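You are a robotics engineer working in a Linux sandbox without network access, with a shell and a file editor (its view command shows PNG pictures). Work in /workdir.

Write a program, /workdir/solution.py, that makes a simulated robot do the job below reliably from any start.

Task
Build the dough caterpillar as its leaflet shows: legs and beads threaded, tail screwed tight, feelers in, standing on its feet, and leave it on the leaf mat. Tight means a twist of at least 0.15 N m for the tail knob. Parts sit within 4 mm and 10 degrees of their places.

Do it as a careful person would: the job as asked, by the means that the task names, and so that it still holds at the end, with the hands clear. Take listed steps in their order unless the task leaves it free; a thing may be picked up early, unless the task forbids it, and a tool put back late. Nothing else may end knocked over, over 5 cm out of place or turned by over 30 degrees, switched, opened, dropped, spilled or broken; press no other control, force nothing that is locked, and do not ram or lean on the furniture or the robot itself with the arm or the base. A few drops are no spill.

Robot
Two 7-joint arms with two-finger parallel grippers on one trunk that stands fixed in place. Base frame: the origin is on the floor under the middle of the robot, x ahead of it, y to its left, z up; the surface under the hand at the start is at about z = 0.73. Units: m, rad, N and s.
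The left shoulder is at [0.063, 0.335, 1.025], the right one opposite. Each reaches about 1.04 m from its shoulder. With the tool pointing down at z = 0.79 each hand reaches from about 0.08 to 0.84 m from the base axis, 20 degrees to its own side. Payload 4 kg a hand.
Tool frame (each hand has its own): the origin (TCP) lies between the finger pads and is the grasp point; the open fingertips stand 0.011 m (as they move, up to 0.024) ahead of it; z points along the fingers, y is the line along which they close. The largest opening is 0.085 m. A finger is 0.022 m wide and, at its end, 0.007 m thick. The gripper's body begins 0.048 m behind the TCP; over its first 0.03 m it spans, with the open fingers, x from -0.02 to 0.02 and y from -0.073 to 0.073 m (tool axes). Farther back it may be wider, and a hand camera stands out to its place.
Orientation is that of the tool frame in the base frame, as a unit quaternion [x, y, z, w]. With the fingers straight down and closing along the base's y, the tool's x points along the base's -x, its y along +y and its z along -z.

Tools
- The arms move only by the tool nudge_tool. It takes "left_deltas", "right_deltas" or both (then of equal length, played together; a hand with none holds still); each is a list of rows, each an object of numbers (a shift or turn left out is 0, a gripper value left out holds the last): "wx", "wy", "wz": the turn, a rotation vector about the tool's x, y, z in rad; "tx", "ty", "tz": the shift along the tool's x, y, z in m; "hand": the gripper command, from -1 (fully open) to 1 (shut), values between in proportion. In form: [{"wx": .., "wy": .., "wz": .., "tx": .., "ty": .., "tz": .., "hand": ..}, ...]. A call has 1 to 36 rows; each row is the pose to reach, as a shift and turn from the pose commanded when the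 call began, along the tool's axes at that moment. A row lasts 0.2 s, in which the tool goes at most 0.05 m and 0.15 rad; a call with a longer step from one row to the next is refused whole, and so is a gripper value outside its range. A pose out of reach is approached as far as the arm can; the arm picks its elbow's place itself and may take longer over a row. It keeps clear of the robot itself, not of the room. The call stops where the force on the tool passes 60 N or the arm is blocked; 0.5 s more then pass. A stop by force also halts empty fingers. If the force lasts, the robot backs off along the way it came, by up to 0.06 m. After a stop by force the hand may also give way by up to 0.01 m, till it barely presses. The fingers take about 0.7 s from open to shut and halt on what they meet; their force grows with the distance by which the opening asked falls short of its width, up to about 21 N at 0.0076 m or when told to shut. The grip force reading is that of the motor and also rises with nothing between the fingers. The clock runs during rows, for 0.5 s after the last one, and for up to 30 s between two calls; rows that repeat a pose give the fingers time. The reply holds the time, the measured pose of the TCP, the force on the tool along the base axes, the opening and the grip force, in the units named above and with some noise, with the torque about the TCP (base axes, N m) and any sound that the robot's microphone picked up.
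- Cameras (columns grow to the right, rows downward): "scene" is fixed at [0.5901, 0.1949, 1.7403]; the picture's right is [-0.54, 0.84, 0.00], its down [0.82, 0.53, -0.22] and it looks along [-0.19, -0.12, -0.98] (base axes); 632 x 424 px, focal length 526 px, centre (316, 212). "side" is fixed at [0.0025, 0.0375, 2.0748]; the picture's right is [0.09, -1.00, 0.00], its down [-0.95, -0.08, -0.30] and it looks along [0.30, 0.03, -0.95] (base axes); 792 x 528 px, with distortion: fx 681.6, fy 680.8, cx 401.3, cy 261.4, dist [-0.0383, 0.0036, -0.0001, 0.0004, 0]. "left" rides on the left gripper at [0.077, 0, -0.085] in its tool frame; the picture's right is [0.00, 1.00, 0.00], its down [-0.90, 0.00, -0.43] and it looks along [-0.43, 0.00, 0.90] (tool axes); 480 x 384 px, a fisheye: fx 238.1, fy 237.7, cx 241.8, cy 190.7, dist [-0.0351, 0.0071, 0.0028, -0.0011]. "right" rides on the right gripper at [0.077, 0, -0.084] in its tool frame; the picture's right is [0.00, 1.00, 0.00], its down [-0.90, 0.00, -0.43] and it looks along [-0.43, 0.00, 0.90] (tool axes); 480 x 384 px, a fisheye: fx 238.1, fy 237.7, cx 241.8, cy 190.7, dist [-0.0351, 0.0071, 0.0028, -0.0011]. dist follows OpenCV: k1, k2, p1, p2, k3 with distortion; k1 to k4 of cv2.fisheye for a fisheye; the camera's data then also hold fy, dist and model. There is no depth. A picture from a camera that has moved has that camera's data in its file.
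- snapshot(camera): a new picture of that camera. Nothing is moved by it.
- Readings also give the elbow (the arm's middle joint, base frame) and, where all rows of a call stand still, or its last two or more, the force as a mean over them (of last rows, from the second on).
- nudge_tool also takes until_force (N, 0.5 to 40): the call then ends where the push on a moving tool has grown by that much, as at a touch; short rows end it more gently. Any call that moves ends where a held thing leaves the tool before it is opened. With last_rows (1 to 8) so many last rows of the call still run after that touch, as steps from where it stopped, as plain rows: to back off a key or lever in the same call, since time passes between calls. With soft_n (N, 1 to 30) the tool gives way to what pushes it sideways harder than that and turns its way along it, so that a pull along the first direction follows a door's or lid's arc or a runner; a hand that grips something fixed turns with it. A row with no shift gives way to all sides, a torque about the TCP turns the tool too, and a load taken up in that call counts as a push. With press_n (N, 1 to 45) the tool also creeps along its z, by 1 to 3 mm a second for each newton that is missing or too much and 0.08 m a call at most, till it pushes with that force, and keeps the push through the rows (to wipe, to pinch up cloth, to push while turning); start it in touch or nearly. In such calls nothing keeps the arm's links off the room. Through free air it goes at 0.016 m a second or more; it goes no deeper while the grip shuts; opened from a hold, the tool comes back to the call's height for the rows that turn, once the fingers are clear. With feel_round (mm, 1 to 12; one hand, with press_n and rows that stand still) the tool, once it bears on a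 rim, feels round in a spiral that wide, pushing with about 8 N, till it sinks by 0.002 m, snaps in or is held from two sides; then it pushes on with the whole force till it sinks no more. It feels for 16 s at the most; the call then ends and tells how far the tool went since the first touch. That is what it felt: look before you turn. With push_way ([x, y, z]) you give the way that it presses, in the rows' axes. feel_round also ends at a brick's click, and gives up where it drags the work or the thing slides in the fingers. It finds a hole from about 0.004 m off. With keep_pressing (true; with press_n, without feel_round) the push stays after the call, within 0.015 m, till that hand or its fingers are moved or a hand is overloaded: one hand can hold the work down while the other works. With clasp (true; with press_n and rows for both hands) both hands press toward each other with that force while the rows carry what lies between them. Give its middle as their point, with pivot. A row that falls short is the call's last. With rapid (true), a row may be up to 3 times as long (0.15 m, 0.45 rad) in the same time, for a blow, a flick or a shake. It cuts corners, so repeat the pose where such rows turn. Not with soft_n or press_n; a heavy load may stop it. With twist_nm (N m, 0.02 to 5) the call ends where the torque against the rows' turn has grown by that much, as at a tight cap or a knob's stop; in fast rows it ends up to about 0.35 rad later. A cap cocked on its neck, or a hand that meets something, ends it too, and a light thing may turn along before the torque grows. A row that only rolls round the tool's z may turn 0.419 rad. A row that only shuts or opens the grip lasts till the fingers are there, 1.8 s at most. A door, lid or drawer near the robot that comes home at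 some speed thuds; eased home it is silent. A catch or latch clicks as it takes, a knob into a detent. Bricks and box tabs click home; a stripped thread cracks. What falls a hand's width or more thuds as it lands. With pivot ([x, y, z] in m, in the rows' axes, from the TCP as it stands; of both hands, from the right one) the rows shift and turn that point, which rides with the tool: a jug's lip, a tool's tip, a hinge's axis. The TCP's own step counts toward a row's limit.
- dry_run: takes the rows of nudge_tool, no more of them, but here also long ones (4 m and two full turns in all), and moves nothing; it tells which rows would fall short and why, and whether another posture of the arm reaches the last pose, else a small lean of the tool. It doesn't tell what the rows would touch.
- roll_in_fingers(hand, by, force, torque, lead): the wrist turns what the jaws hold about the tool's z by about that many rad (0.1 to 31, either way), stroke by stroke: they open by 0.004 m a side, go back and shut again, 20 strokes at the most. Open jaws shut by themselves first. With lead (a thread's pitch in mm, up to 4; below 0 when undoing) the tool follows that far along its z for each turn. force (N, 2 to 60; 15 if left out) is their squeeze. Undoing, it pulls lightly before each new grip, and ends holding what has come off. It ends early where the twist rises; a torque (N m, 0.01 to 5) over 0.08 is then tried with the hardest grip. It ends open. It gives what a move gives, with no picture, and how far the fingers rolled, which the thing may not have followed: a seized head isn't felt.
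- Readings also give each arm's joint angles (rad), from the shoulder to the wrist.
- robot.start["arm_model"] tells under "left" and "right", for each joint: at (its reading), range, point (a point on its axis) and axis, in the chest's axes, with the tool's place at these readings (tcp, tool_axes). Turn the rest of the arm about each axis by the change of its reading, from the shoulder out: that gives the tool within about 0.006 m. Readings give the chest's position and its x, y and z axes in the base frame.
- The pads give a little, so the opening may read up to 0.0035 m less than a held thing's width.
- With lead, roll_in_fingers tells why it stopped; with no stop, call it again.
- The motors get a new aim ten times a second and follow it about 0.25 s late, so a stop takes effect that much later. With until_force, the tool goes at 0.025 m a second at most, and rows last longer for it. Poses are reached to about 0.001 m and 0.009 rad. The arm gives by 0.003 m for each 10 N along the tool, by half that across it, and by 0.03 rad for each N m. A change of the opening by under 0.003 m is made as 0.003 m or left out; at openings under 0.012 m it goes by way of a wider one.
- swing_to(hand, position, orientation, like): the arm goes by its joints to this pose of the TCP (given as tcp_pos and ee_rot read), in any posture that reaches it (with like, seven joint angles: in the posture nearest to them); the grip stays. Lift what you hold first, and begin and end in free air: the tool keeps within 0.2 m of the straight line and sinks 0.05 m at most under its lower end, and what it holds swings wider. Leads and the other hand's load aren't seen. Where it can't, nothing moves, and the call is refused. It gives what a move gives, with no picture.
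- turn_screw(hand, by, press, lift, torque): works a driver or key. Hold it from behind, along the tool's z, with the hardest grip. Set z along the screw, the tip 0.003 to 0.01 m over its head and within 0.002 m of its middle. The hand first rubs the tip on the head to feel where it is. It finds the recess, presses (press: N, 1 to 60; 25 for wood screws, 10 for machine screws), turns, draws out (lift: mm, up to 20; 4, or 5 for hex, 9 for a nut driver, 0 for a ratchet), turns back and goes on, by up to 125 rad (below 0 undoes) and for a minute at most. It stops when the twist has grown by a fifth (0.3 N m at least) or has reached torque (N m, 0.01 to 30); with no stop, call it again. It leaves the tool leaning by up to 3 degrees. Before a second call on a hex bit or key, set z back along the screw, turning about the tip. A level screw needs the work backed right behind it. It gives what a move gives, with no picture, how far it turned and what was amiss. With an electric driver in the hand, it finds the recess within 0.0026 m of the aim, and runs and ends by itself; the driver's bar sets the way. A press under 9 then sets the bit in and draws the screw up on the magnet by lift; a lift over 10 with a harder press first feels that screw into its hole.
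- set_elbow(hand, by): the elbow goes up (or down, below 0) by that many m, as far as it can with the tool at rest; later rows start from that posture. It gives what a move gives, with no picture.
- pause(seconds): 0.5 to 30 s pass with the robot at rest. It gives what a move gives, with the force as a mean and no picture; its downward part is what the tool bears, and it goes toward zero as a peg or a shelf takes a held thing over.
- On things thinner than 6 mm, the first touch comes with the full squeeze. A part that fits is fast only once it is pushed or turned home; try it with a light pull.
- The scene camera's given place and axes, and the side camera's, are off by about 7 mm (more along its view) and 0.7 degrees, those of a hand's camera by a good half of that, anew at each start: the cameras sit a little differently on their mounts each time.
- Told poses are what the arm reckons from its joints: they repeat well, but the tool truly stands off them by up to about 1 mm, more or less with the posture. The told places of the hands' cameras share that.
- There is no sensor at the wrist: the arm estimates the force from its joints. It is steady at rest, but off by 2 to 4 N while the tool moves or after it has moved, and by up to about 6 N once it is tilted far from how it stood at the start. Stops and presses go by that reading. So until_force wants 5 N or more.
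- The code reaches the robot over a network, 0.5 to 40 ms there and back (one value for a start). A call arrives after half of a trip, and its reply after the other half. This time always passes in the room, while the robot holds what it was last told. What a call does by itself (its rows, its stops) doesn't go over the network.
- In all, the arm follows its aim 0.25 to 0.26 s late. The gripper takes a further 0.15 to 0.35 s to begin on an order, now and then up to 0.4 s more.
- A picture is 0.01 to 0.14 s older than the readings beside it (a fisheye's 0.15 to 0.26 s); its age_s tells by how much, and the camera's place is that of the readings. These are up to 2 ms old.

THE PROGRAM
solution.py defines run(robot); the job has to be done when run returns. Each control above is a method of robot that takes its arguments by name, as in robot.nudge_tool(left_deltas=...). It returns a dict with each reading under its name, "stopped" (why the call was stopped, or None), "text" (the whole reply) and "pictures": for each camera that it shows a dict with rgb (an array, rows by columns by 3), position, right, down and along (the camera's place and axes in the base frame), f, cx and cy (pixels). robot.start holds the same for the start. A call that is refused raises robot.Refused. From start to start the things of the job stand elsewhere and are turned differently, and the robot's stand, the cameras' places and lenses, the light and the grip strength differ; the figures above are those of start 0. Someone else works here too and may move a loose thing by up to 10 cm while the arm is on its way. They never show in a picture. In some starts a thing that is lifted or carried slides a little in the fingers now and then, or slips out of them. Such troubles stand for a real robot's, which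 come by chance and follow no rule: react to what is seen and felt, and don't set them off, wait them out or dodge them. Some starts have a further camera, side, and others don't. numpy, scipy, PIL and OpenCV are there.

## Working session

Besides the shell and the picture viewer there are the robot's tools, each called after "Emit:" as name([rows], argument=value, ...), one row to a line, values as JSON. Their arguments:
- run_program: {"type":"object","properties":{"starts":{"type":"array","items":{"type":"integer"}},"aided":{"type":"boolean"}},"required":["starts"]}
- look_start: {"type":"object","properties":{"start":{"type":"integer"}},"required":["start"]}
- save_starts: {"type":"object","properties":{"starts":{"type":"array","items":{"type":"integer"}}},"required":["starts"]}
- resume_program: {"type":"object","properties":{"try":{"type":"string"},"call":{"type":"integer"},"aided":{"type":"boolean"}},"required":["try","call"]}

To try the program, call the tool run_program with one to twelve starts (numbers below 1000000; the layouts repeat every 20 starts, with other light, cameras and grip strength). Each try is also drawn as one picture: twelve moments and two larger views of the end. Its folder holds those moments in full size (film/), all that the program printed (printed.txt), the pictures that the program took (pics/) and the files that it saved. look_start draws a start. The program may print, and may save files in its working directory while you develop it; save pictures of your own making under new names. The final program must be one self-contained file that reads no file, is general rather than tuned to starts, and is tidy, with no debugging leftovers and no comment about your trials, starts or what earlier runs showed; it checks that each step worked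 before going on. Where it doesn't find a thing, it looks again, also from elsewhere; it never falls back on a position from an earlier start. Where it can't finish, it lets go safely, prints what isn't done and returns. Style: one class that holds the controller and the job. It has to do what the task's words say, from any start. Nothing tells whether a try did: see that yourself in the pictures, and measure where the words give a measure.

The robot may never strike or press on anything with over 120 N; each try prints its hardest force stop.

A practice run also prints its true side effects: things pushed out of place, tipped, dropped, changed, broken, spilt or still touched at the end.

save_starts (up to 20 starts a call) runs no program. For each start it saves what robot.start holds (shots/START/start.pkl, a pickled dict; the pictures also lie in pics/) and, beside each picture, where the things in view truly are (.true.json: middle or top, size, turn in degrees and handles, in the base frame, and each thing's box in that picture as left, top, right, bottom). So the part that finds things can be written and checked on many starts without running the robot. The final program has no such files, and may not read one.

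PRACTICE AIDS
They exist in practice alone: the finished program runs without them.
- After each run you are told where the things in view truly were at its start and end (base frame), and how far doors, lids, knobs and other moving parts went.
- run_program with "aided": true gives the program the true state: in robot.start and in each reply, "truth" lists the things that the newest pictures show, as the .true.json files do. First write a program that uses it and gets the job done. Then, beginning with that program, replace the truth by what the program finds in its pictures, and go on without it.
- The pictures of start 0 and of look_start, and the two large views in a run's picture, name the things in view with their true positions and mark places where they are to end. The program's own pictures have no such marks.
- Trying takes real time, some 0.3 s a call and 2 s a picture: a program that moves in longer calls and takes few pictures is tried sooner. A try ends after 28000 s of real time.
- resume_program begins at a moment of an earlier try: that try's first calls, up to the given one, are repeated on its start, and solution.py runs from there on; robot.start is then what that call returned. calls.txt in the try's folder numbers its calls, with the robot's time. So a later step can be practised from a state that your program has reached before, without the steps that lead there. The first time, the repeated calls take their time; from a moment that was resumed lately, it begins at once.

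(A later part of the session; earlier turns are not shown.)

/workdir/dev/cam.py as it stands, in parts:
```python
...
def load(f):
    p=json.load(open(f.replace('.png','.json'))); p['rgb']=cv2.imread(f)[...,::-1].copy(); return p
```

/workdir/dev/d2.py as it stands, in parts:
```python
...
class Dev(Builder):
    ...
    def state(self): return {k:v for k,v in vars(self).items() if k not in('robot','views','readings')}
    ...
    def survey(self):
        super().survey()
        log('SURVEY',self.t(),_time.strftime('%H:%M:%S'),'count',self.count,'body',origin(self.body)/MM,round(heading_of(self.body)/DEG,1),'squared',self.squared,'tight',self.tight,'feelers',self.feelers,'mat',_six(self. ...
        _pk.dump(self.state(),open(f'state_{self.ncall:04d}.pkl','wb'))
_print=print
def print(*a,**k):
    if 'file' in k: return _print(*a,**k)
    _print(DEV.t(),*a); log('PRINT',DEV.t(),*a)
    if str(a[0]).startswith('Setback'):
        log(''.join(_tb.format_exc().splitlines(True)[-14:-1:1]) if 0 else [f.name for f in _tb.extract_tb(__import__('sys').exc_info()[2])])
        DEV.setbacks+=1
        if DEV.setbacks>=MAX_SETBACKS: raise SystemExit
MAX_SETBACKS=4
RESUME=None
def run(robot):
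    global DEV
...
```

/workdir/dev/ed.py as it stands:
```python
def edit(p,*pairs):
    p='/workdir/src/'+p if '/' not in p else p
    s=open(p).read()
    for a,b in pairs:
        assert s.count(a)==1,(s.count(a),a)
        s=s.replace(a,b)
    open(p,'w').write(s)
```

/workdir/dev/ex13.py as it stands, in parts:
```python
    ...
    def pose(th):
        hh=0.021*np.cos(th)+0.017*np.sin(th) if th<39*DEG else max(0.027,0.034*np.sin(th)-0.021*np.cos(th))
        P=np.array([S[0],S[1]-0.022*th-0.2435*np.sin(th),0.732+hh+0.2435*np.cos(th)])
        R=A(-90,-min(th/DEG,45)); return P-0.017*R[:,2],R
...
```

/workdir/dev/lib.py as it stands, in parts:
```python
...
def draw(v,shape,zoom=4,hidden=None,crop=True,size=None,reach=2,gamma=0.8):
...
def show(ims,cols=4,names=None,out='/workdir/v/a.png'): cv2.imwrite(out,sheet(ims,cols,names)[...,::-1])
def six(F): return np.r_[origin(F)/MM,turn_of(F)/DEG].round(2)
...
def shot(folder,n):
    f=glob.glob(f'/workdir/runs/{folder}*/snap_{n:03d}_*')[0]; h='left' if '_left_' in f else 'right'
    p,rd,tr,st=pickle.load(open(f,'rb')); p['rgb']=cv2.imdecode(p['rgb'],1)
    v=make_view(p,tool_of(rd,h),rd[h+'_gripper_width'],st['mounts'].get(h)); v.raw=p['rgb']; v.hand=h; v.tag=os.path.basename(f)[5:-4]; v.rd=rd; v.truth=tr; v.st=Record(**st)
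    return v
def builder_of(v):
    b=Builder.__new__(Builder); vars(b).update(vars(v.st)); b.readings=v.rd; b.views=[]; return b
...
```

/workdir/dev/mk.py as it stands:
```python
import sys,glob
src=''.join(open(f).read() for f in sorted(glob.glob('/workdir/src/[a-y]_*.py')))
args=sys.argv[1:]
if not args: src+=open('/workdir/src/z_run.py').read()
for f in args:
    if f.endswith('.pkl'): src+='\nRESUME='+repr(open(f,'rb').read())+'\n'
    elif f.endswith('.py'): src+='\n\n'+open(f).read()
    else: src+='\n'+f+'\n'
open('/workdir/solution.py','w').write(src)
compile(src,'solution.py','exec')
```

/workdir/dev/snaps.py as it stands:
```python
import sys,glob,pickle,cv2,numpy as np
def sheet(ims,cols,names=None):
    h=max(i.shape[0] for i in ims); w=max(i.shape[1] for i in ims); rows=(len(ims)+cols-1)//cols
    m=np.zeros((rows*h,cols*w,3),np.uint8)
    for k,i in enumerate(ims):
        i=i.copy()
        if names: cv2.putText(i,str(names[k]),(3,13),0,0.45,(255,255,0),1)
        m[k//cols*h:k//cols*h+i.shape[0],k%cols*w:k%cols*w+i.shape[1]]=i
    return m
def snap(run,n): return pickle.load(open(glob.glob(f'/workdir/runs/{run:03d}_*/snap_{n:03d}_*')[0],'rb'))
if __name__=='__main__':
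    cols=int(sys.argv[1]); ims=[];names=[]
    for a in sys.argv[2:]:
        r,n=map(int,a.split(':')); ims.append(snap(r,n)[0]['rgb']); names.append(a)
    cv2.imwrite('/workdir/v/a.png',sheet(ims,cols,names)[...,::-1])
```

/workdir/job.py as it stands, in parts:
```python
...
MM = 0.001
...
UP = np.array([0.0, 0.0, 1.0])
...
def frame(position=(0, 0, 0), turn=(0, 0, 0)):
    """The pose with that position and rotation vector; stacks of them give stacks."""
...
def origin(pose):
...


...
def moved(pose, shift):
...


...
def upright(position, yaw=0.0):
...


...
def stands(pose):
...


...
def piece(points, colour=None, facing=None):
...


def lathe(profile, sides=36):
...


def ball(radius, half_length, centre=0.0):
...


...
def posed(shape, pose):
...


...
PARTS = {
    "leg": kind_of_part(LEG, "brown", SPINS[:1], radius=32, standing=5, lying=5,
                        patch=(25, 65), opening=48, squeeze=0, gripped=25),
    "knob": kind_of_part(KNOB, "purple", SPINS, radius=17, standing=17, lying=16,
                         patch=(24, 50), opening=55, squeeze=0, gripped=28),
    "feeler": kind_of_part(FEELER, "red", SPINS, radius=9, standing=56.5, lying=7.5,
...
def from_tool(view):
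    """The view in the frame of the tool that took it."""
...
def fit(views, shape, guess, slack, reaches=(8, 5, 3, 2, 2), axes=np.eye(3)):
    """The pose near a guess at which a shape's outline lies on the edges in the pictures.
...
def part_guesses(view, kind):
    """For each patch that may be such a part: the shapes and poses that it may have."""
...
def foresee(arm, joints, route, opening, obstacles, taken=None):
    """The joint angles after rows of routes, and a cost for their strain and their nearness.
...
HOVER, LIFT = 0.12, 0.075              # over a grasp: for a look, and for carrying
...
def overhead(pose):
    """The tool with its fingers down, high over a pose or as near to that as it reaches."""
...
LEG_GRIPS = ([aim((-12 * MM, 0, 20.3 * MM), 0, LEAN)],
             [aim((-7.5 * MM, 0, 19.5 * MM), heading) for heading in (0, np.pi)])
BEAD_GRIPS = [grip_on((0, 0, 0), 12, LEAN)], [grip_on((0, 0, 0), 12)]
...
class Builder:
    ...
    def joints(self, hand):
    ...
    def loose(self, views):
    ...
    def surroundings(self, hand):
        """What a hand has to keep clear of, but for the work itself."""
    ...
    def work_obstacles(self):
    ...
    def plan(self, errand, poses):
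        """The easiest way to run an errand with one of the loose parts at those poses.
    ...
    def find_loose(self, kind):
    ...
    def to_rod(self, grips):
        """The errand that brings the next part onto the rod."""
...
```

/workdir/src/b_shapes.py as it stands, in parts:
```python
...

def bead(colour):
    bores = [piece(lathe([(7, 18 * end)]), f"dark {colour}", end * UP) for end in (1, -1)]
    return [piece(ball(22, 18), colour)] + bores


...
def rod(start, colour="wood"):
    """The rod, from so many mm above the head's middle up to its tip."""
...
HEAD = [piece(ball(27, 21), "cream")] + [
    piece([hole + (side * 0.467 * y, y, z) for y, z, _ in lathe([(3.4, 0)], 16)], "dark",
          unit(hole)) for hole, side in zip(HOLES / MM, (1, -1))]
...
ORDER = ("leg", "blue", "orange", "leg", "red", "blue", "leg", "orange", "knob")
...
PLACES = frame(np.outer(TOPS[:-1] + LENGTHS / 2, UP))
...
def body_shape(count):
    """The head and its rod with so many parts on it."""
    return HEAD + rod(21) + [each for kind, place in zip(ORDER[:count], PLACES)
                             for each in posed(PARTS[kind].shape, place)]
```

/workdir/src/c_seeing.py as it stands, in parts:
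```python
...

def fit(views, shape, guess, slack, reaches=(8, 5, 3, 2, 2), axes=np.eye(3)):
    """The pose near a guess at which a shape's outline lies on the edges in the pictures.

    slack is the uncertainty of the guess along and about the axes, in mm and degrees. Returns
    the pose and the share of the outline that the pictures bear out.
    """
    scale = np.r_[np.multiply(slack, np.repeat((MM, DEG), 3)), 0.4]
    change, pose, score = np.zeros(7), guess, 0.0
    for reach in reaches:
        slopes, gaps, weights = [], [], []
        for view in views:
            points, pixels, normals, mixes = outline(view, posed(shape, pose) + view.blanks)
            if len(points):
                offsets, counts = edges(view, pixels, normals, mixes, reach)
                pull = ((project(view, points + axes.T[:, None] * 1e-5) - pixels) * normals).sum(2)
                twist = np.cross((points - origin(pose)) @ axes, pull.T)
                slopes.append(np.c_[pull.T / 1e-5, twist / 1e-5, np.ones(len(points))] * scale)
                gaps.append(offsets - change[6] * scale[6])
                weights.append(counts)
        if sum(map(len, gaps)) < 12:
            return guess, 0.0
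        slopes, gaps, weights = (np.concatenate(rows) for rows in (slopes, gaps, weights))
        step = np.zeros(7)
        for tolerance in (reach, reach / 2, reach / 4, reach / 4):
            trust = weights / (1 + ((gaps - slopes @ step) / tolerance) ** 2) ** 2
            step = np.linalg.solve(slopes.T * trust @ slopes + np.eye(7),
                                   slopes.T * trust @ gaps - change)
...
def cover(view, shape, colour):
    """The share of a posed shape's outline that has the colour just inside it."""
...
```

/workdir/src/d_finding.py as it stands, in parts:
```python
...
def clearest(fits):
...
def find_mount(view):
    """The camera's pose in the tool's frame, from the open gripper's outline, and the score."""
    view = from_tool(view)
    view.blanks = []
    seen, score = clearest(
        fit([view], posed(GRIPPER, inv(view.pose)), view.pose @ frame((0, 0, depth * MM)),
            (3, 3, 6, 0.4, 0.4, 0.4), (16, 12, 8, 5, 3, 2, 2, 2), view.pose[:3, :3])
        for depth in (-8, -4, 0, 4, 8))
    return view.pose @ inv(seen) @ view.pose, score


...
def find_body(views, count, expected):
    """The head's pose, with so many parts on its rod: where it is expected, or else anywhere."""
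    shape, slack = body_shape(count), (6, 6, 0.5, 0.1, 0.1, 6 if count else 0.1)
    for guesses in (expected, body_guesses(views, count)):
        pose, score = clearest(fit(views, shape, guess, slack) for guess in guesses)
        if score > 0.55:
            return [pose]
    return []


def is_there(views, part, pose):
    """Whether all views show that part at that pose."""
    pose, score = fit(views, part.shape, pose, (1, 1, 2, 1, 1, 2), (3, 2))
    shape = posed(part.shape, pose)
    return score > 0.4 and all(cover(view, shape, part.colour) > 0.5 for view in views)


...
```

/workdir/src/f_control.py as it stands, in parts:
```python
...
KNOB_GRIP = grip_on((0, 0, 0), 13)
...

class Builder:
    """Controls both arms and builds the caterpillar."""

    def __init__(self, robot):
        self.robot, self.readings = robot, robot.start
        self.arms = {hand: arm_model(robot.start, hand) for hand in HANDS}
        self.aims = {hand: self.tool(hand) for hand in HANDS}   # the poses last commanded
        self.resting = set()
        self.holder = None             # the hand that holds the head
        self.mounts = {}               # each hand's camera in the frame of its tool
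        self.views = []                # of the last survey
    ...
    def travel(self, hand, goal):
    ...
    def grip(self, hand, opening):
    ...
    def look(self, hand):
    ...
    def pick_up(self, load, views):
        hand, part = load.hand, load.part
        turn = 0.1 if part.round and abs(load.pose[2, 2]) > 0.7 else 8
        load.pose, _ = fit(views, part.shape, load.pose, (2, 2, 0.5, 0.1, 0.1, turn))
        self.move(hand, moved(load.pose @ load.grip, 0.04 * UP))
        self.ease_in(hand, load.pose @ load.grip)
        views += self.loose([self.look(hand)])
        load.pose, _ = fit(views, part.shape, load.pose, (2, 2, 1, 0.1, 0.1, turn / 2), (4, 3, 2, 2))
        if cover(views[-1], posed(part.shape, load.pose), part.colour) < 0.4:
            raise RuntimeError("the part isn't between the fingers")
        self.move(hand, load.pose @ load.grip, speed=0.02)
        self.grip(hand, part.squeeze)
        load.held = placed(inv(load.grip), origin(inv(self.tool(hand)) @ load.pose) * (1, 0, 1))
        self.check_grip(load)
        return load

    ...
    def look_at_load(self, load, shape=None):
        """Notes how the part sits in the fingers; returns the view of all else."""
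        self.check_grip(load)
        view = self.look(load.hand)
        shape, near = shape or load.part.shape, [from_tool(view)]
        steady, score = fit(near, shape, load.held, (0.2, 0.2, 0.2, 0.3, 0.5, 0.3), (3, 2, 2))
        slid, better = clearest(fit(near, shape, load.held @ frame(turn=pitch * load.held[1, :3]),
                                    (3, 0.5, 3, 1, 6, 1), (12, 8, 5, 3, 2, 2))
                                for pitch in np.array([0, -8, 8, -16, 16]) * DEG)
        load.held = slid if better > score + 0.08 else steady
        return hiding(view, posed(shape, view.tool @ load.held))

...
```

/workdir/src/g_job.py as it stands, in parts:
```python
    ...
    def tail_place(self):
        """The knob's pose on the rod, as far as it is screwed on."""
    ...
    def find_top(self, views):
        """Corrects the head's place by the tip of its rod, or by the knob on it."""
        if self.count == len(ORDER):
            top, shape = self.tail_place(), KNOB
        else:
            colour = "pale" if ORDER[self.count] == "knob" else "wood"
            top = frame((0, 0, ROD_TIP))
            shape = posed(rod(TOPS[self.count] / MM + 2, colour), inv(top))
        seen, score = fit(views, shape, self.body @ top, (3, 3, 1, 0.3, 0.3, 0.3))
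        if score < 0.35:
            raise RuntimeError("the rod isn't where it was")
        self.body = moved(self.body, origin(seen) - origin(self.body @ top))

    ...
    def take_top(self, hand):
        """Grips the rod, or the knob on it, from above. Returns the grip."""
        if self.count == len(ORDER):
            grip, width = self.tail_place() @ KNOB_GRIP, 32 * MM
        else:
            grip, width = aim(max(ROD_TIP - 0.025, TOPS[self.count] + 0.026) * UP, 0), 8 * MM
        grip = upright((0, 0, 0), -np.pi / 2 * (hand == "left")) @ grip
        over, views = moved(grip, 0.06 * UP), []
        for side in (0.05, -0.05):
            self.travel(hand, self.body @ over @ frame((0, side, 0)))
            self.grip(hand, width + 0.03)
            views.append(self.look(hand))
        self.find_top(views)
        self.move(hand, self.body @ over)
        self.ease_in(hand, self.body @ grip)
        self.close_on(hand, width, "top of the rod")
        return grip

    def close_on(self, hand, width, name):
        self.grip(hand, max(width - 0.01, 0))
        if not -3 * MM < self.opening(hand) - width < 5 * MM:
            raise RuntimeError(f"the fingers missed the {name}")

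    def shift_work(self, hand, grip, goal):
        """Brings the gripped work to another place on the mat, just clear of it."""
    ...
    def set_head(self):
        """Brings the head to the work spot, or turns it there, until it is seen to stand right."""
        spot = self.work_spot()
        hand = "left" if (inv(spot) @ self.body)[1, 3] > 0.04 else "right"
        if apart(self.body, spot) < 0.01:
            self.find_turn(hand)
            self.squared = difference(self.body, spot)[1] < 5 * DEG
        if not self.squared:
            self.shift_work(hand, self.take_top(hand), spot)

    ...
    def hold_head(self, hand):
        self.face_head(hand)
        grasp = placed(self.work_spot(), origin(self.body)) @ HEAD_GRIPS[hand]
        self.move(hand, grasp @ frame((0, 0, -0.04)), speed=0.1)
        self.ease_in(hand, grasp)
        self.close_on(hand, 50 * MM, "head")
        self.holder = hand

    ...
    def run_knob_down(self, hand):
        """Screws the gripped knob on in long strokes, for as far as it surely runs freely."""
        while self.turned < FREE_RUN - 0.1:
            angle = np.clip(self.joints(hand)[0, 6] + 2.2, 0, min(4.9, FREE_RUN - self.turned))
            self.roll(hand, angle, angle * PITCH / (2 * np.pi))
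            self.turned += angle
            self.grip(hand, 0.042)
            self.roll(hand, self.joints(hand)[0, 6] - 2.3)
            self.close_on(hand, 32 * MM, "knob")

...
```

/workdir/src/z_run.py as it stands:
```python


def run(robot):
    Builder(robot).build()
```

```bash
cd /workdir && cat > /tmp/a.py <<'E'
exec(open('dev/lib.py').read())
vs=[shot('021_start0',14),shot('021_start0',15)]; b=builder_of(vs[1]); b.views=vs
obs=b.surroundings('right')
for o in obs: print((o.low*1000).round(),(o.high*1000).round(),o.radius)
poses=b.find_loose('leg'); p=b.plan(b.to_rod(LEG_GRIPS[0]),poses); print(p.cost,p.hand)
G=(p.pose@p.grip)[None]; arm=b.arms['right']; ev=obs+b.work_obstacles()
def parts(route,j,ev,op):
    j2,c0=foresee(arm,j,route,op,[],p.pose[None])
    print('  base',c0,[(i,round(float((foresee(arm,j,route,op,[o],p.pose[None])[1]-c0)[0]),2)) for i,o in enumerate(ev) if foresee(arm,j,route,op,[o],p.pose[None])[1]-c0>0.01],j2); return j2
j=parts([overhead(G),moved(G,HOVER*UP),G],b.joints('right'),ev,0.048)
j=parts([r[None] for r in p.route],j,ev,0.025)
over=(p.end@p.grip)[None]
j=parts([over,moved(over,-0.23*UP)],j,obs,0.025)
v=shot('021_start0',49); b=builder_of(v); v=b.loose([v])[0]
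ims=[]
for options in part_guesses(v,'red'):
    fits=[fit([v],shape,guess,(8,8,.5,.1,.1,15),(8,5,3,2)) for shape,guess in options]
    print([(round(s,2)) for _,s in fits])
    ims+=[draw(v,posed(PARTS['red'].shape,fits[k][0]),size=400,gamma=1) for k in (0,np.argmax([s for _,s in fits]))]
show(ims+[v.raw],3)
E
python3 /tmp/a.py
```

```text
[364. 315.   0.] [364. 315. 740.] 0.032
[-458.  -56.    0.] [-458.  -56.  740.] 0.032
[ 339. -224.    0.] [ 339. -224.  740.] 0.032
[ 617. -198.    0.] [ 617. -198.  763.] 0.017
[560. 361.   0.] [560. 361. 794.] 0.009000000000000001
[571. 315.   0.] [571. 315. 794.] 0.009000000000000001
[763. 202.   0.] [763. 202. 794.] 0.009000000000000001
[832. 150.   0.] [832. 150. 794.] 0.009000000000000001
[316. 180.   0.] [316. 180. 770.] 0.023
[356. -29.   0.] [356. -29. 770.] 0.023
[ 558. -385.    0.] [ 558. -385.  770.] 0.023
[440. 285.   0.] [440. 285. 770.] 0.023
[ 372. -376.    0.] [ 372. -376.  770.] 0.023
[ 378. -117.    0.] [ 378. -117.  770.] 0.023
[ 469. -366.    0.] [ 469. -366.  770.] 0.023
[ 603. -102.    0.] [ 603. -102.  740.] 0.032
[967.   8.   0.] [967.   8. 740.] 0.032
[678. -57.   0.] [678. -57. 794.] 0.009000000000000001
[ 372. -394.    0.] [ 372. -394.  770.] 0.023
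[ 503. -220.    0.] [ 503. -220.  770.] 0.023
[ 470. -381.    0.] [ 470. -381.  770.] 0.023
[ 645. -146.    0.] [2000.  294.  995.] 0.0
[  0. 490.   0.] [1000. 2000. 2000.] 0.0
[ 470.  320. 1100.] [ 470.  320. 2000.] 0.1
4.683344809997248 right
  base [2.0077] [] [[ 1.134   1.0094  0.7632  2.0636  0.3981 -0.3396  1.8961]]
  base [1.7683] [] [[1.306  0.3808 0.6365 1.7453 0.4292 0.5972 2.0849]]
  base [0.4254] [] [[1.5161 0.9359 0.6745 1.7552 0.3848 0.2737 1.6316]]
[np.float64(0.78), np.float64(0.76), np.float64(0.77), np.float64(0.92), np.float64(0.71), np.float64(0.89), np.float64(0.75), np.float64(0.76), np.float64(0.76), np.float64(0.92), np.float64(0.71), np.float64(0.89), np.float64(0.75)]
```

View /workdir/v/a.png

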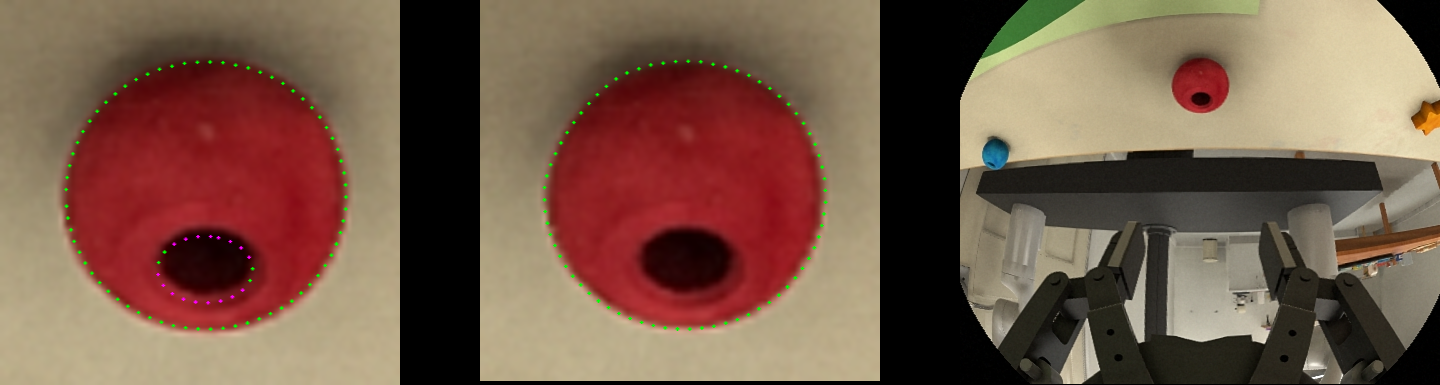

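```bash
cd /workdir && cat > /tmp/a.py <<'E'
exec(open('dev/lib.py').read())
cases=[]
for n,c in ((23,'blue'),(24,'blue'),(30,'orange'),(31,'orange'),(49,'red'),(50,'red'),(51,'red'),(52,'red')):
    v=shot('021_start0',n)
    t=[t for t in v.truth if t['name']=='dough bead']
    t=min(t,key=lambda t:norm(np.array(t['centre'][:2])-origin(v.tool)[:2]))
    cases.append((v,c,upright(t['centre'])))
def mk(c,R,H,r,z): return [piece(ball(R,H),c)]+[piece(lathe([(r,z*e)]),f'dark {c}',e*UP) for e in (1,-1)]
for R,H,r,z in [(22,18,7,18),(22,18,7,17),(22,18,7,16),(22,18,7,15),(22,18,7.4,17),(22,18,7.4,16),(22,18,6.6,16),(22,17,7,17),(22,17,7,16),(22.3,18,7,16.5)]:
    out=[fit([v],mk(c,R,H,r,z),P,(3,3,.2,.1,.1,.1)) for v,c,P in cases]
    print(R,H,r,z,np.round([s for _,s in out],2),round(np.mean([s for _,s in out]),3), np.round([norm(origin(p)-origin(P))/MM for (p,_),(_,_,P) in zip(out,cases)],1))
ims=[draw(v,posed(mk(c,22,18,7,16),fit([v],mk(c,22,18,7,16),P,(3,3,.2,.1,.1,.1))[0]),size=400,gamma=1) for v,c,P in cases]
show(ims,4)
E
python3 /tmp/a.py
```

```text
22 18 7 18 [0.78 0.55 0.83 0.67 0.78 0.86 0.75 0.59] 0.727 [1.3 3.6 0.6 0.7 1.4 1.  0.8 1.4]
22 18 7 17 [0.85 0.55 0.89 0.67 0.88 0.86 0.84 0.59] 0.766 [1.3 3.6 0.6 0.7 1.3 1.  0.8 1.4]
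22 18 7 16 [0.89 0.55 0.92 0.67 0.93 0.85 0.88 0.59] 0.785 [1.3 3.6 0.6 0.7 1.4 1.  1.  1.4]
22 18 7 15 [0.84 0.55 0.88 0.67 0.87 0.84 0.83 0.59] 0.76 [1.4 3.6 0.7 0.7 1.4 1.  1.1 1.4]
22 18 7.4 17 [0.8  0.55 0.84 0.67 0.84 0.86 0.8  0.59] 0.745 [1.4 3.6 0.7 0.7 1.4 0.9 0.9 1.4]
22 18 7.4 16 [0.8  0.55 0.82 0.67 0.86 0.88 0.81 0.59] 0.749 [1.3 3.6 0.6 0.7 1.4 0.9 0.8 1.4]
22 18 6.6 16 [0.92 0.55 0.97 0.67 0.95 0.81 0.91 0.59] 0.795 [1.3 3.6 0.6 0.7 1.4 1.  1.  1.4]
22 17 7 17 [0.85 0.42 0.89 0.53 0.88 0.86 0.83 0.5 ] 0.719 [1.3 2.1 0.6 0.5 1.4 1.  0.8 0.7]
22 17 7 16 [0.89 0.42 0.92 0.53 0.93 0.85 0.88 0.5 ] 0.739 [1.3 2.1 0.6 0.5 1.4 1.  1.  0.7]
22.3 18 7 16.5 [0.91 0.55 0.96 0.77 0.93 0.83 0.9  0.58] 0.803 [1.3 4.1 0.6 1.4 1.4 1.  0.9 2.1]
```

View /workdir/v/a.png

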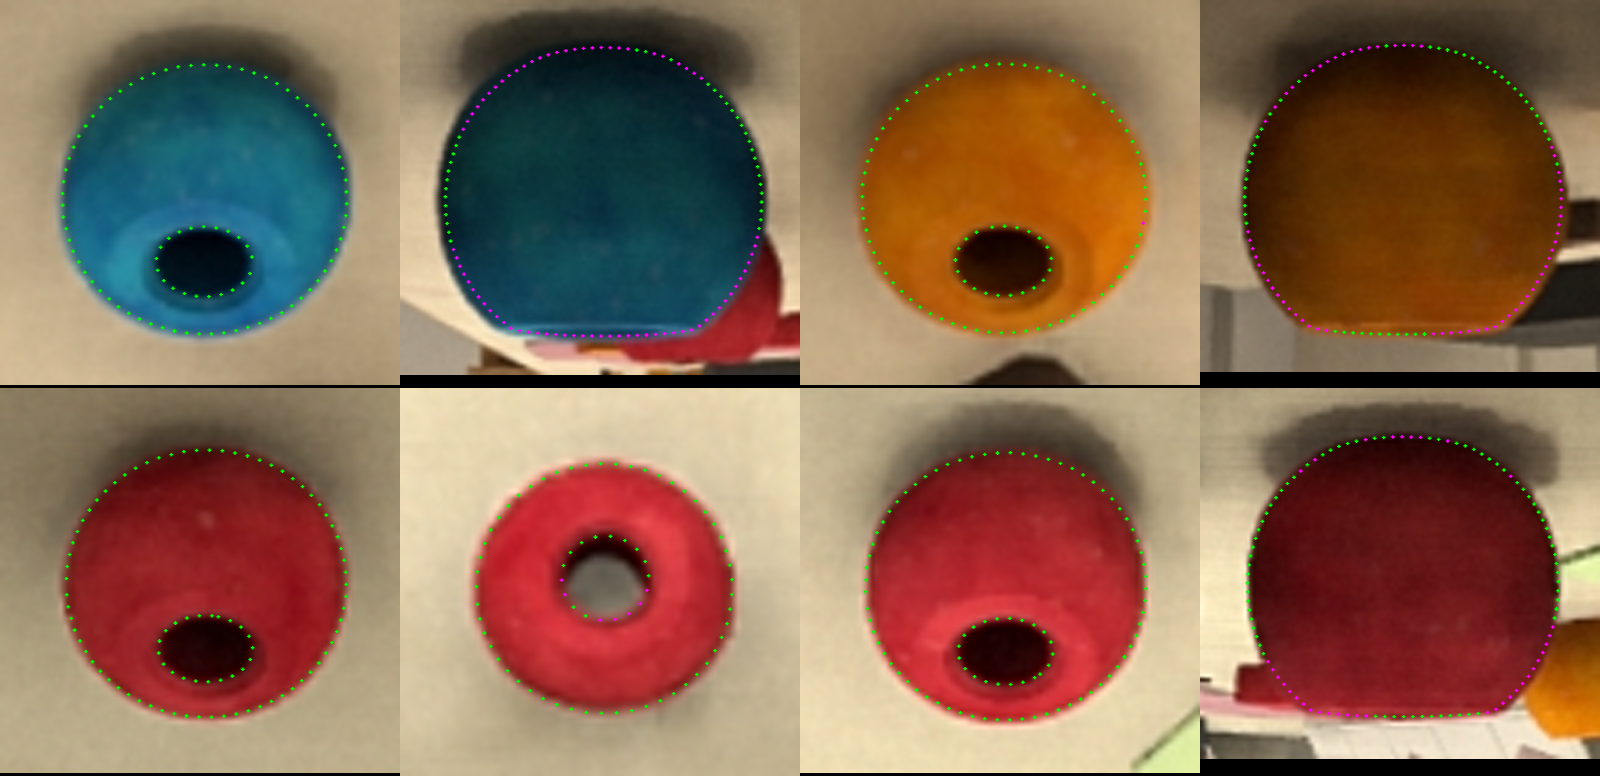

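```bash
cd /workdir && cat > /tmp/a.py <<'E'
exec(open('dev/lib.py').read())
cases=[]
for n,c in ((23,'blue'),(24,'blue'),(30,'orange'),(31,'orange'),(49,'red'),(50,'red'),(51,'red'),(52,'red')):
    v=shot('021_start0',n)
    t=[t for t in v.truth if t['name']=='dough bead']
    t=min(t,key=lambda t:norm(np.array(t['centre'][:2])-origin(v.tool)[:2]))
    cases.append((v,c,upright(t['centre'])))
def mk(c,R,H,r,z): return [piece(ball(R,H),c)]+[piece(lathe([(r,z*e)]),f'dark {c}',e*UP) for e in (1,-1)]
for R,H,r,z in [(22,18,6.8,16),(22.3,18,6.8,16),(22.6,18,6.8,16),(23,18,6.8,16),(22.3,18,7,16),(22.6,18,7,16),(22.6,18.3,7,16),(23,18,7,16)]:
    out=[fit([v],mk(c,R,H,r,z),P,(3,3,.2,.1,.1,.1)) for v,c,P in cases]
    print(R,H,r,z,np.round([s for _,s in out],2),round(np.mean([s for _,s in out]),3), np.round([norm(origin(p)-origin(P))/MM for (p,_),(_,_,P) in zip(out,cases)],1))
    for k in ((0,1),(2,3),(6,7)):
        p,s=fit([cases[i][0] for i in k],mk(cases[k[0]][1],R,H,r,z),cases[k[0]][2],(2,2,.2,.1,.1,.1)); print('     both',round(s,2),((origin(p)-origin(cases[k[0]][2]))/MM).round(1),end='')
    print()
for n in (25,26,27,32,33,34,53,54,55):
    v=shot('021_start0',n); c={2:'blue',3:'orange',5:'red'}[n//10]
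    g=inv(BEAD_GRIPS[0][0])@frame((0.003,0,-0.001),(0,-0.1,0))
    print(n,[(R,round(s,2),six(BEAD_GRIPS[0][0]@p)[[0,2,4]].round(1).tolist()) for R in (22,22.3,22.6,23) for p,s in [fit([from_tool(v)],mk(c,R,18,6.8,16),g,(3,.5,3,1,6,1),(12,8,5,3,2,2))]])
E
python3 /tmp/a.py | sed 's/np.float64//g'
```

```text
22 18 6.8 16 [0.9  0.55 0.95 0.67 0.95 0.82 0.9  0.59] 0.79 [1.3 3.6 0.6 0.7 1.4 1.  1.  1.4]
     both 0.57 [ 0.6 -1.2  0.2]     both 0.77 [-0.3  0.3  0.3]     both 0.71 [-0.1 -0.9  0.2]
22.3 18 6.8 16 [0.92 0.55 0.98 0.77 0.94 0.78 0.91 0.58] 0.803 [1.3 4.1 0.7 1.4 1.5 0.9 1.  2.1]
     both 0.54 [ 0.6 -1.2  0.2]     both 0.83 [-0.3  0.3  0.4]     both 0.67 [-0.1 -1.   0.2]
22.6 18 6.8 16 [0.89 0.5  0.96 0.82 0.91 0.74 0.86 0.55] 0.779 [1.4 4.6 0.7 2.1 1.5 0.8 0.9 2.8]
     both 0.48 [ 0.8 -1.2  0.1]     both 0.83 [-0.4  0.3  0.5]     both 0.61 [ 0.  -1.   0.2]
23 18 6.8 16 [0.81 0.44 0.88 0.81 0.82 0.68 0.77 0.51] 0.714 [1.3 5.3 0.7 3.1 1.5 0.8 0.9 3.7]
     both 0.43 [ 1.1 -1.3  0.1]     both 0.7 [-0.7  0.4  0.3]     both 0.5 [ 0.3 -0.8  0.1]
22.3 18 7 16 [0.91 0.55 0.97 0.77 0.95 0.82 0.91 0.58] 0.808 [1.3 4.1 0.7 1.4 1.5 1.  1.  2.1]
     both 0.54 [ 0.6 -1.3  0.2]     both 0.82 [-0.3  0.3  0.4]     both 0.67 [-0.1 -1.   0.1]
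22.6 18 7 16 [0.91 0.5  0.97 0.82 0.93 0.77 0.88 0.55] 0.792 [1.3 4.6 0.7 2.1 1.5 0.9 1.  2.8]
     both 0.49 [ 0.7 -1.2  0.1]     both 0.84 [-0.4  0.3  0.5]     both 0.63 [-0.  -1.   0.2]
22.6 18.3 7 16 [0.91 0.58 0.97 0.79 0.93 0.77 0.89 0.6 ] 0.806 [1.3 4.8 0.7 2.  1.5 0.8 1.  2.8]
     both 0.49 [ 0.7 -1.2  0.1]     both 0.84 [-0.4  0.3  0.4]     both 0.67 [-0.1 -0.9  0.3]
23 18 7 16 [0.84 0.44 0.91 0.81 0.85 0.7  0.8  0.51] 0.733 [1.3 5.3 0.7 3.1 1.5 0.8 0.9 3.7]
     both 0.44 [ 1.  -1.2  0. ]     both 0.72 [-0.6  0.3  0.4]     both 0.51 [ 0.3 -0.9  0.1]
25 [(22, (0.71), [4.2, -2.0, -6.5]), (22.3, (0.69), [5.2, -2.2, -6.9]), (22.6, (0.69), [6.5, -2.5, -8.2]), (23, (0.67), [8.1, -2.9, -8.9])]
26 [(22, (0.68), [3.2, -1.6, -4.8]), (22.3, (0.64), [4.1, -1.8, -5.0]), (22.6, (0.65), [5.2, -2.0, -5.2]), (23, (0.62), [6.5, -2.2, -5.7])]
27 [(22, (0.65), [3.8, -1.9, -6.2]), (22.3, (0.64), [4.9, -2.1, -6.5]), (22.6, (0.65), [5.9, -2.2, -6.3]), (23, (0.62), [7.0, -2.4, -6.4])]
32 [(22, (0.7), [1.6, -2.1, -4.8]), (22.3, (0.7), [2.7, -2.4, -5.3]), (22.6, (0.69), [4.0, -2.7, -6.5]), (23, (0.66), [5.9, -3.2, -7.6])]
33 [(22, (0.71), [2.3, -2.4, -6.0]), (22.3, (0.7), [3.5, -2.6, -6.3]), (22.6, (0.69), [4.8, -2.9, -7.2]), (23, (0.68), [6.3, -3.2, -7.8])]
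34 [(22, (0.69), [2.2, -2.3, -5.4]), (22.3, (0.68), [3.4, -2.6, -6.0]), (22.6, (0.69), [4.5, -2.8, -6.4]), (23, (0.66), [6.2, -3.3, -7.9])]
53 [(22, (0.69), [4.3, -0.7, -5.7]), (22.3, (0.68), [5.1, -0.8, -5.6]), (22.6, (0.69), [6.1, -0.9, -6.0]), (23, (0.65), [7.8, -1.2, -7.0])]
54 [(22, (0.69), [3.9, -0.6, -5.4]), (22.3, (0.69), [4.8, -0.7, -5.5]), (22.6, (0.68), [5.9, -0.9, -5.9]), (23, (0.64), [7.4, -1.1, -6.6])]
55 [(22, (0.68), [3.8, -0.5, -4.6]), (22.3, (0.67), [5.0, -0.7, -5.5]), (22.6, (0.68), [6.1, -0.9, -5.8]), (23, (0.63), [7.7, -1.2, -6.7])]
```

```bash
cd /workdir && cat > /tmp/e.py <<'E'
exec(open('/workdir/dev/ed.py').read())
edit('b_shapes.py' if 'def bead' in open('src/b_shapes.py').read() else 'a_geometry.py',
('lathe([(7, 18 * end)])','lathe([(6.9, 16 * end)])'),
('ball(22, 18), colour','ball(22.1, 18), colour'),
('''    return HEAD + rod(21) + [each for kind, place in zip(ORDER[:count], PLACES)
                             for each in posed(PARTS[kind].shape, place)]''',
'''    return HEAD + rod(21) + [each for kind, place in zip(ORDER[:count], PLACES)
                             for each in posed(PARTS[kind].shape, place) if each.facing is None]'''),
)
edit('c_seeing.py',
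('''    slack is the uncertainty of the guess along and about the axes, in mm and degrees. Returns
    the pose and the share of the outline that the pictures bear out.
''','''    slack is the uncertainty of the guess along and about the axes, in mm and degrees; the
    shape may also swell a little. Returns the pose and the share of the outline that the
    pictures bear out.
'''),
('''                slopes.append(np.c_[pull.T / 1e-5, twist / 1e-5, np.ones(len(points))] * scale)
                gaps.append(offsets - change[6] * scale[6])
''','''                swell = 1 + give * view.focal[0] / norm(points - origin(view.pose), axis=1)
                slopes.append(np.c_[pull.T / 1e-5, twist / 1e-5, swell] * scale)
                gaps.append(offsets - change[6] * scale[6] * swell)
'''),
('axes=np.eye(3)):','axes=np.eye(3), give=MM):'),
)
edit('d_finding.py',
('(16, 12, 8, 5, 3, 2, 2, 2), view.pose[:3, :3])','(16, 12, 8, 5, 3, 2, 2, 2), view.pose[:3, :3], 0)'),
('''    return score > 0.4 and all(cover(view, shape, part.colour) > 0.5 for view in views)''',
'''    return score > 0.4 and np.mean([cover(view, shape, part.colour) for view in views]) > 0.4'''),
('"""Whether all views show that part at that pose."""','"""Whether the views show that part at that pose."""'),
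('if score > 0.55:\n            return [pose]','if score > 0.5:\n            return [pose]'),
)
edit('f_control.py',
('(2, 2, 0.5, 0.1, 0.1, turn))','(2, 2, 0.3, 0.1, 0.1, turn))'),
('(2, 2, 1, 0.1, 0.1, turn / 2)','(1, 1, 0.2, 0.1, 0.1, turn / 2)'),
('''        slid, better = clearest(fit(near, shape, load.held @ frame(turn=pitch * load.held[1, :3]),
                                    (3, 0.5, 3, 1, 6, 1), (12, 8, 5, 3, 2, 2))
''','''        slid, better = clearest(fit(near, shape, load.held @ frame(turn=pitch * load.held[1, :3]),
                                    (1, 0.5, 3, 1, 6, 1), (12, 8, 5, 3, 2, 2), load.held[:3, :3])
'''),
)
edit('g_job.py',
('''        self.body = moved(self.body, origin(seen) - origin(self.body @ top))''',
'''        self.body = moved(self.body, (origin(seen) - origin(self.body @ top)) * (1, 1, 0))'''),
('(3, 3, 1, 0.3, 0.3, 0.3))','(3, 3, 1 / 3 * len(views) ** 2, 0.3, 0.3, 0.3))'),
('''        over, views = moved(grip, 0.06 * UP), []
        for side in (0.05, -0.05):
            self.travel(hand, self.body @ over @ frame((0, side, 0)))
            self.grip(hand, width + 0.03)
            views.append(self.look(hand))
        self.find_top(views)
''','''        over = moved(grip, 0.06 * UP)
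        self.travel(hand, self.body @ over)
        self.grip(hand, width + 0.03)
        self.find_top([self.look(hand)])
'''),
('''        self.grip(hand, max(width - 0.01, 0))
''','''        """Grips with about half the force, since the dough of the head doesn't bear all of it."""
        self.grip(hand, width)
        self.grip(hand, width - 3.5 * MM)
'''),
('hand = "left" if (inv(spot) @ self.body)[1, 3] > 0.04 else "right"','hand = "left" if self.body[1, 3] > 0 else "right"'),
)
E
python3 /tmp/e.py; grep -n "def bead" src/*.py; grep -rn "0\.050\|0\.049\|0\.051" runs/01[0-9]_start0/printed.txt | head -5 | cut -c1-250
```

```text
src/b_shapes.py:46:def bead(colour):
runs/012_start0/printed.txt:10:left grip 0 -> 0.0493 20.3 []
```

```bash
cd /workdir && cat > /tmp/e.py <<'E'
exec(open('/workdir/dev/ed.py').read())
edit('g_job.py',
('(3, 3, 1 / 3 * len(views) ** 2, 0.3, 0.3, 0.3))','(3, 3, 1, 0.3, 0.3, 0.3))'),
('''            grip, width = self.tail_place() @ KNOB_GRIP, 32 * MM
        else:
            grip, width = aim(max(ROD_TIP - 0.025, TOPS[self.count] + 0.026) * UP, 0), 8 * MM
''','''            name, grip = "knob", self.tail_place() @ KNOB_GRIP
        else:
            name, grip = "rod", aim(max(ROD_TIP - 0.025, TOPS[self.count] + 0.026) * UP, 0)
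'''),
('self.grip(hand, width + 0.03)','self.grip(hand, HOLDS[name][0] + 0.03)'),
('self.close_on(hand, width, "top of the rod")','self.close_on(hand, name)'),
('''    def close_on(self, hand, width, name):
        """Grips with about half the force, since the dough of the head doesn't bear all of it."""
        self.grip(hand, width)
        self.grip(hand, width - 3.5 * MM)
        if not -3 * MM < self.opening(hand) - width < 5 * MM:
''','''    def close_on(self, hand, name):
        width, *openings = HOLDS[name]
        for opening in openings:
            self.grip(hand, opening)
        if not -2.5 * MM < self.opening(hand) - width < 4 * MM:
'''),
('self.close_on(hand, 50 * MM, "head")','self.close_on(hand, "head")'),
('self.close_on(hand, 32 * MM, "knob")','self.close_on(hand, "knob")'),
)
edit('f_control.py',
('''

class Builder:''','''
# Where the work is held: its width there, and the openings to which the fingers shut in turn.
# The head is of dough, so it and its rod get about half the force.
HOLDS = {"rod": (0.009, 0.009, 0.0055), "head": (0.05, 0.0465), "knob": (0.032, 0)}


class Builder:'''))
E
python3 /tmp/e.py && python3 - <<'E'
s=open('/workdir/dev/d2.py').read()
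s=s.replace("        _pk.dump(self.state(),open(f'state_","        self.surveys=getattr(self,'surveys',0)+1; key=(self.count,self.squared,self.tight,len(self.feelers),stands(self.body))\n        self.same=self.same+1 if key==getattr(self,'key',0) else 0; self.key=key\n        if self.same>MAX_SAME: _print('stuck'); raise SystemExit\n        _pk.dump(self.state(),open(f'state_")
s=s.replace("MAX_SETBACKS=4\n","MAX_SETBACKS=4\nMAX_SAME=4\n")
open('/workdir/dev/d2.py','w').write(s)
E
python3 dev/mk.py dev/d2.py
```

```text
(no output)
```

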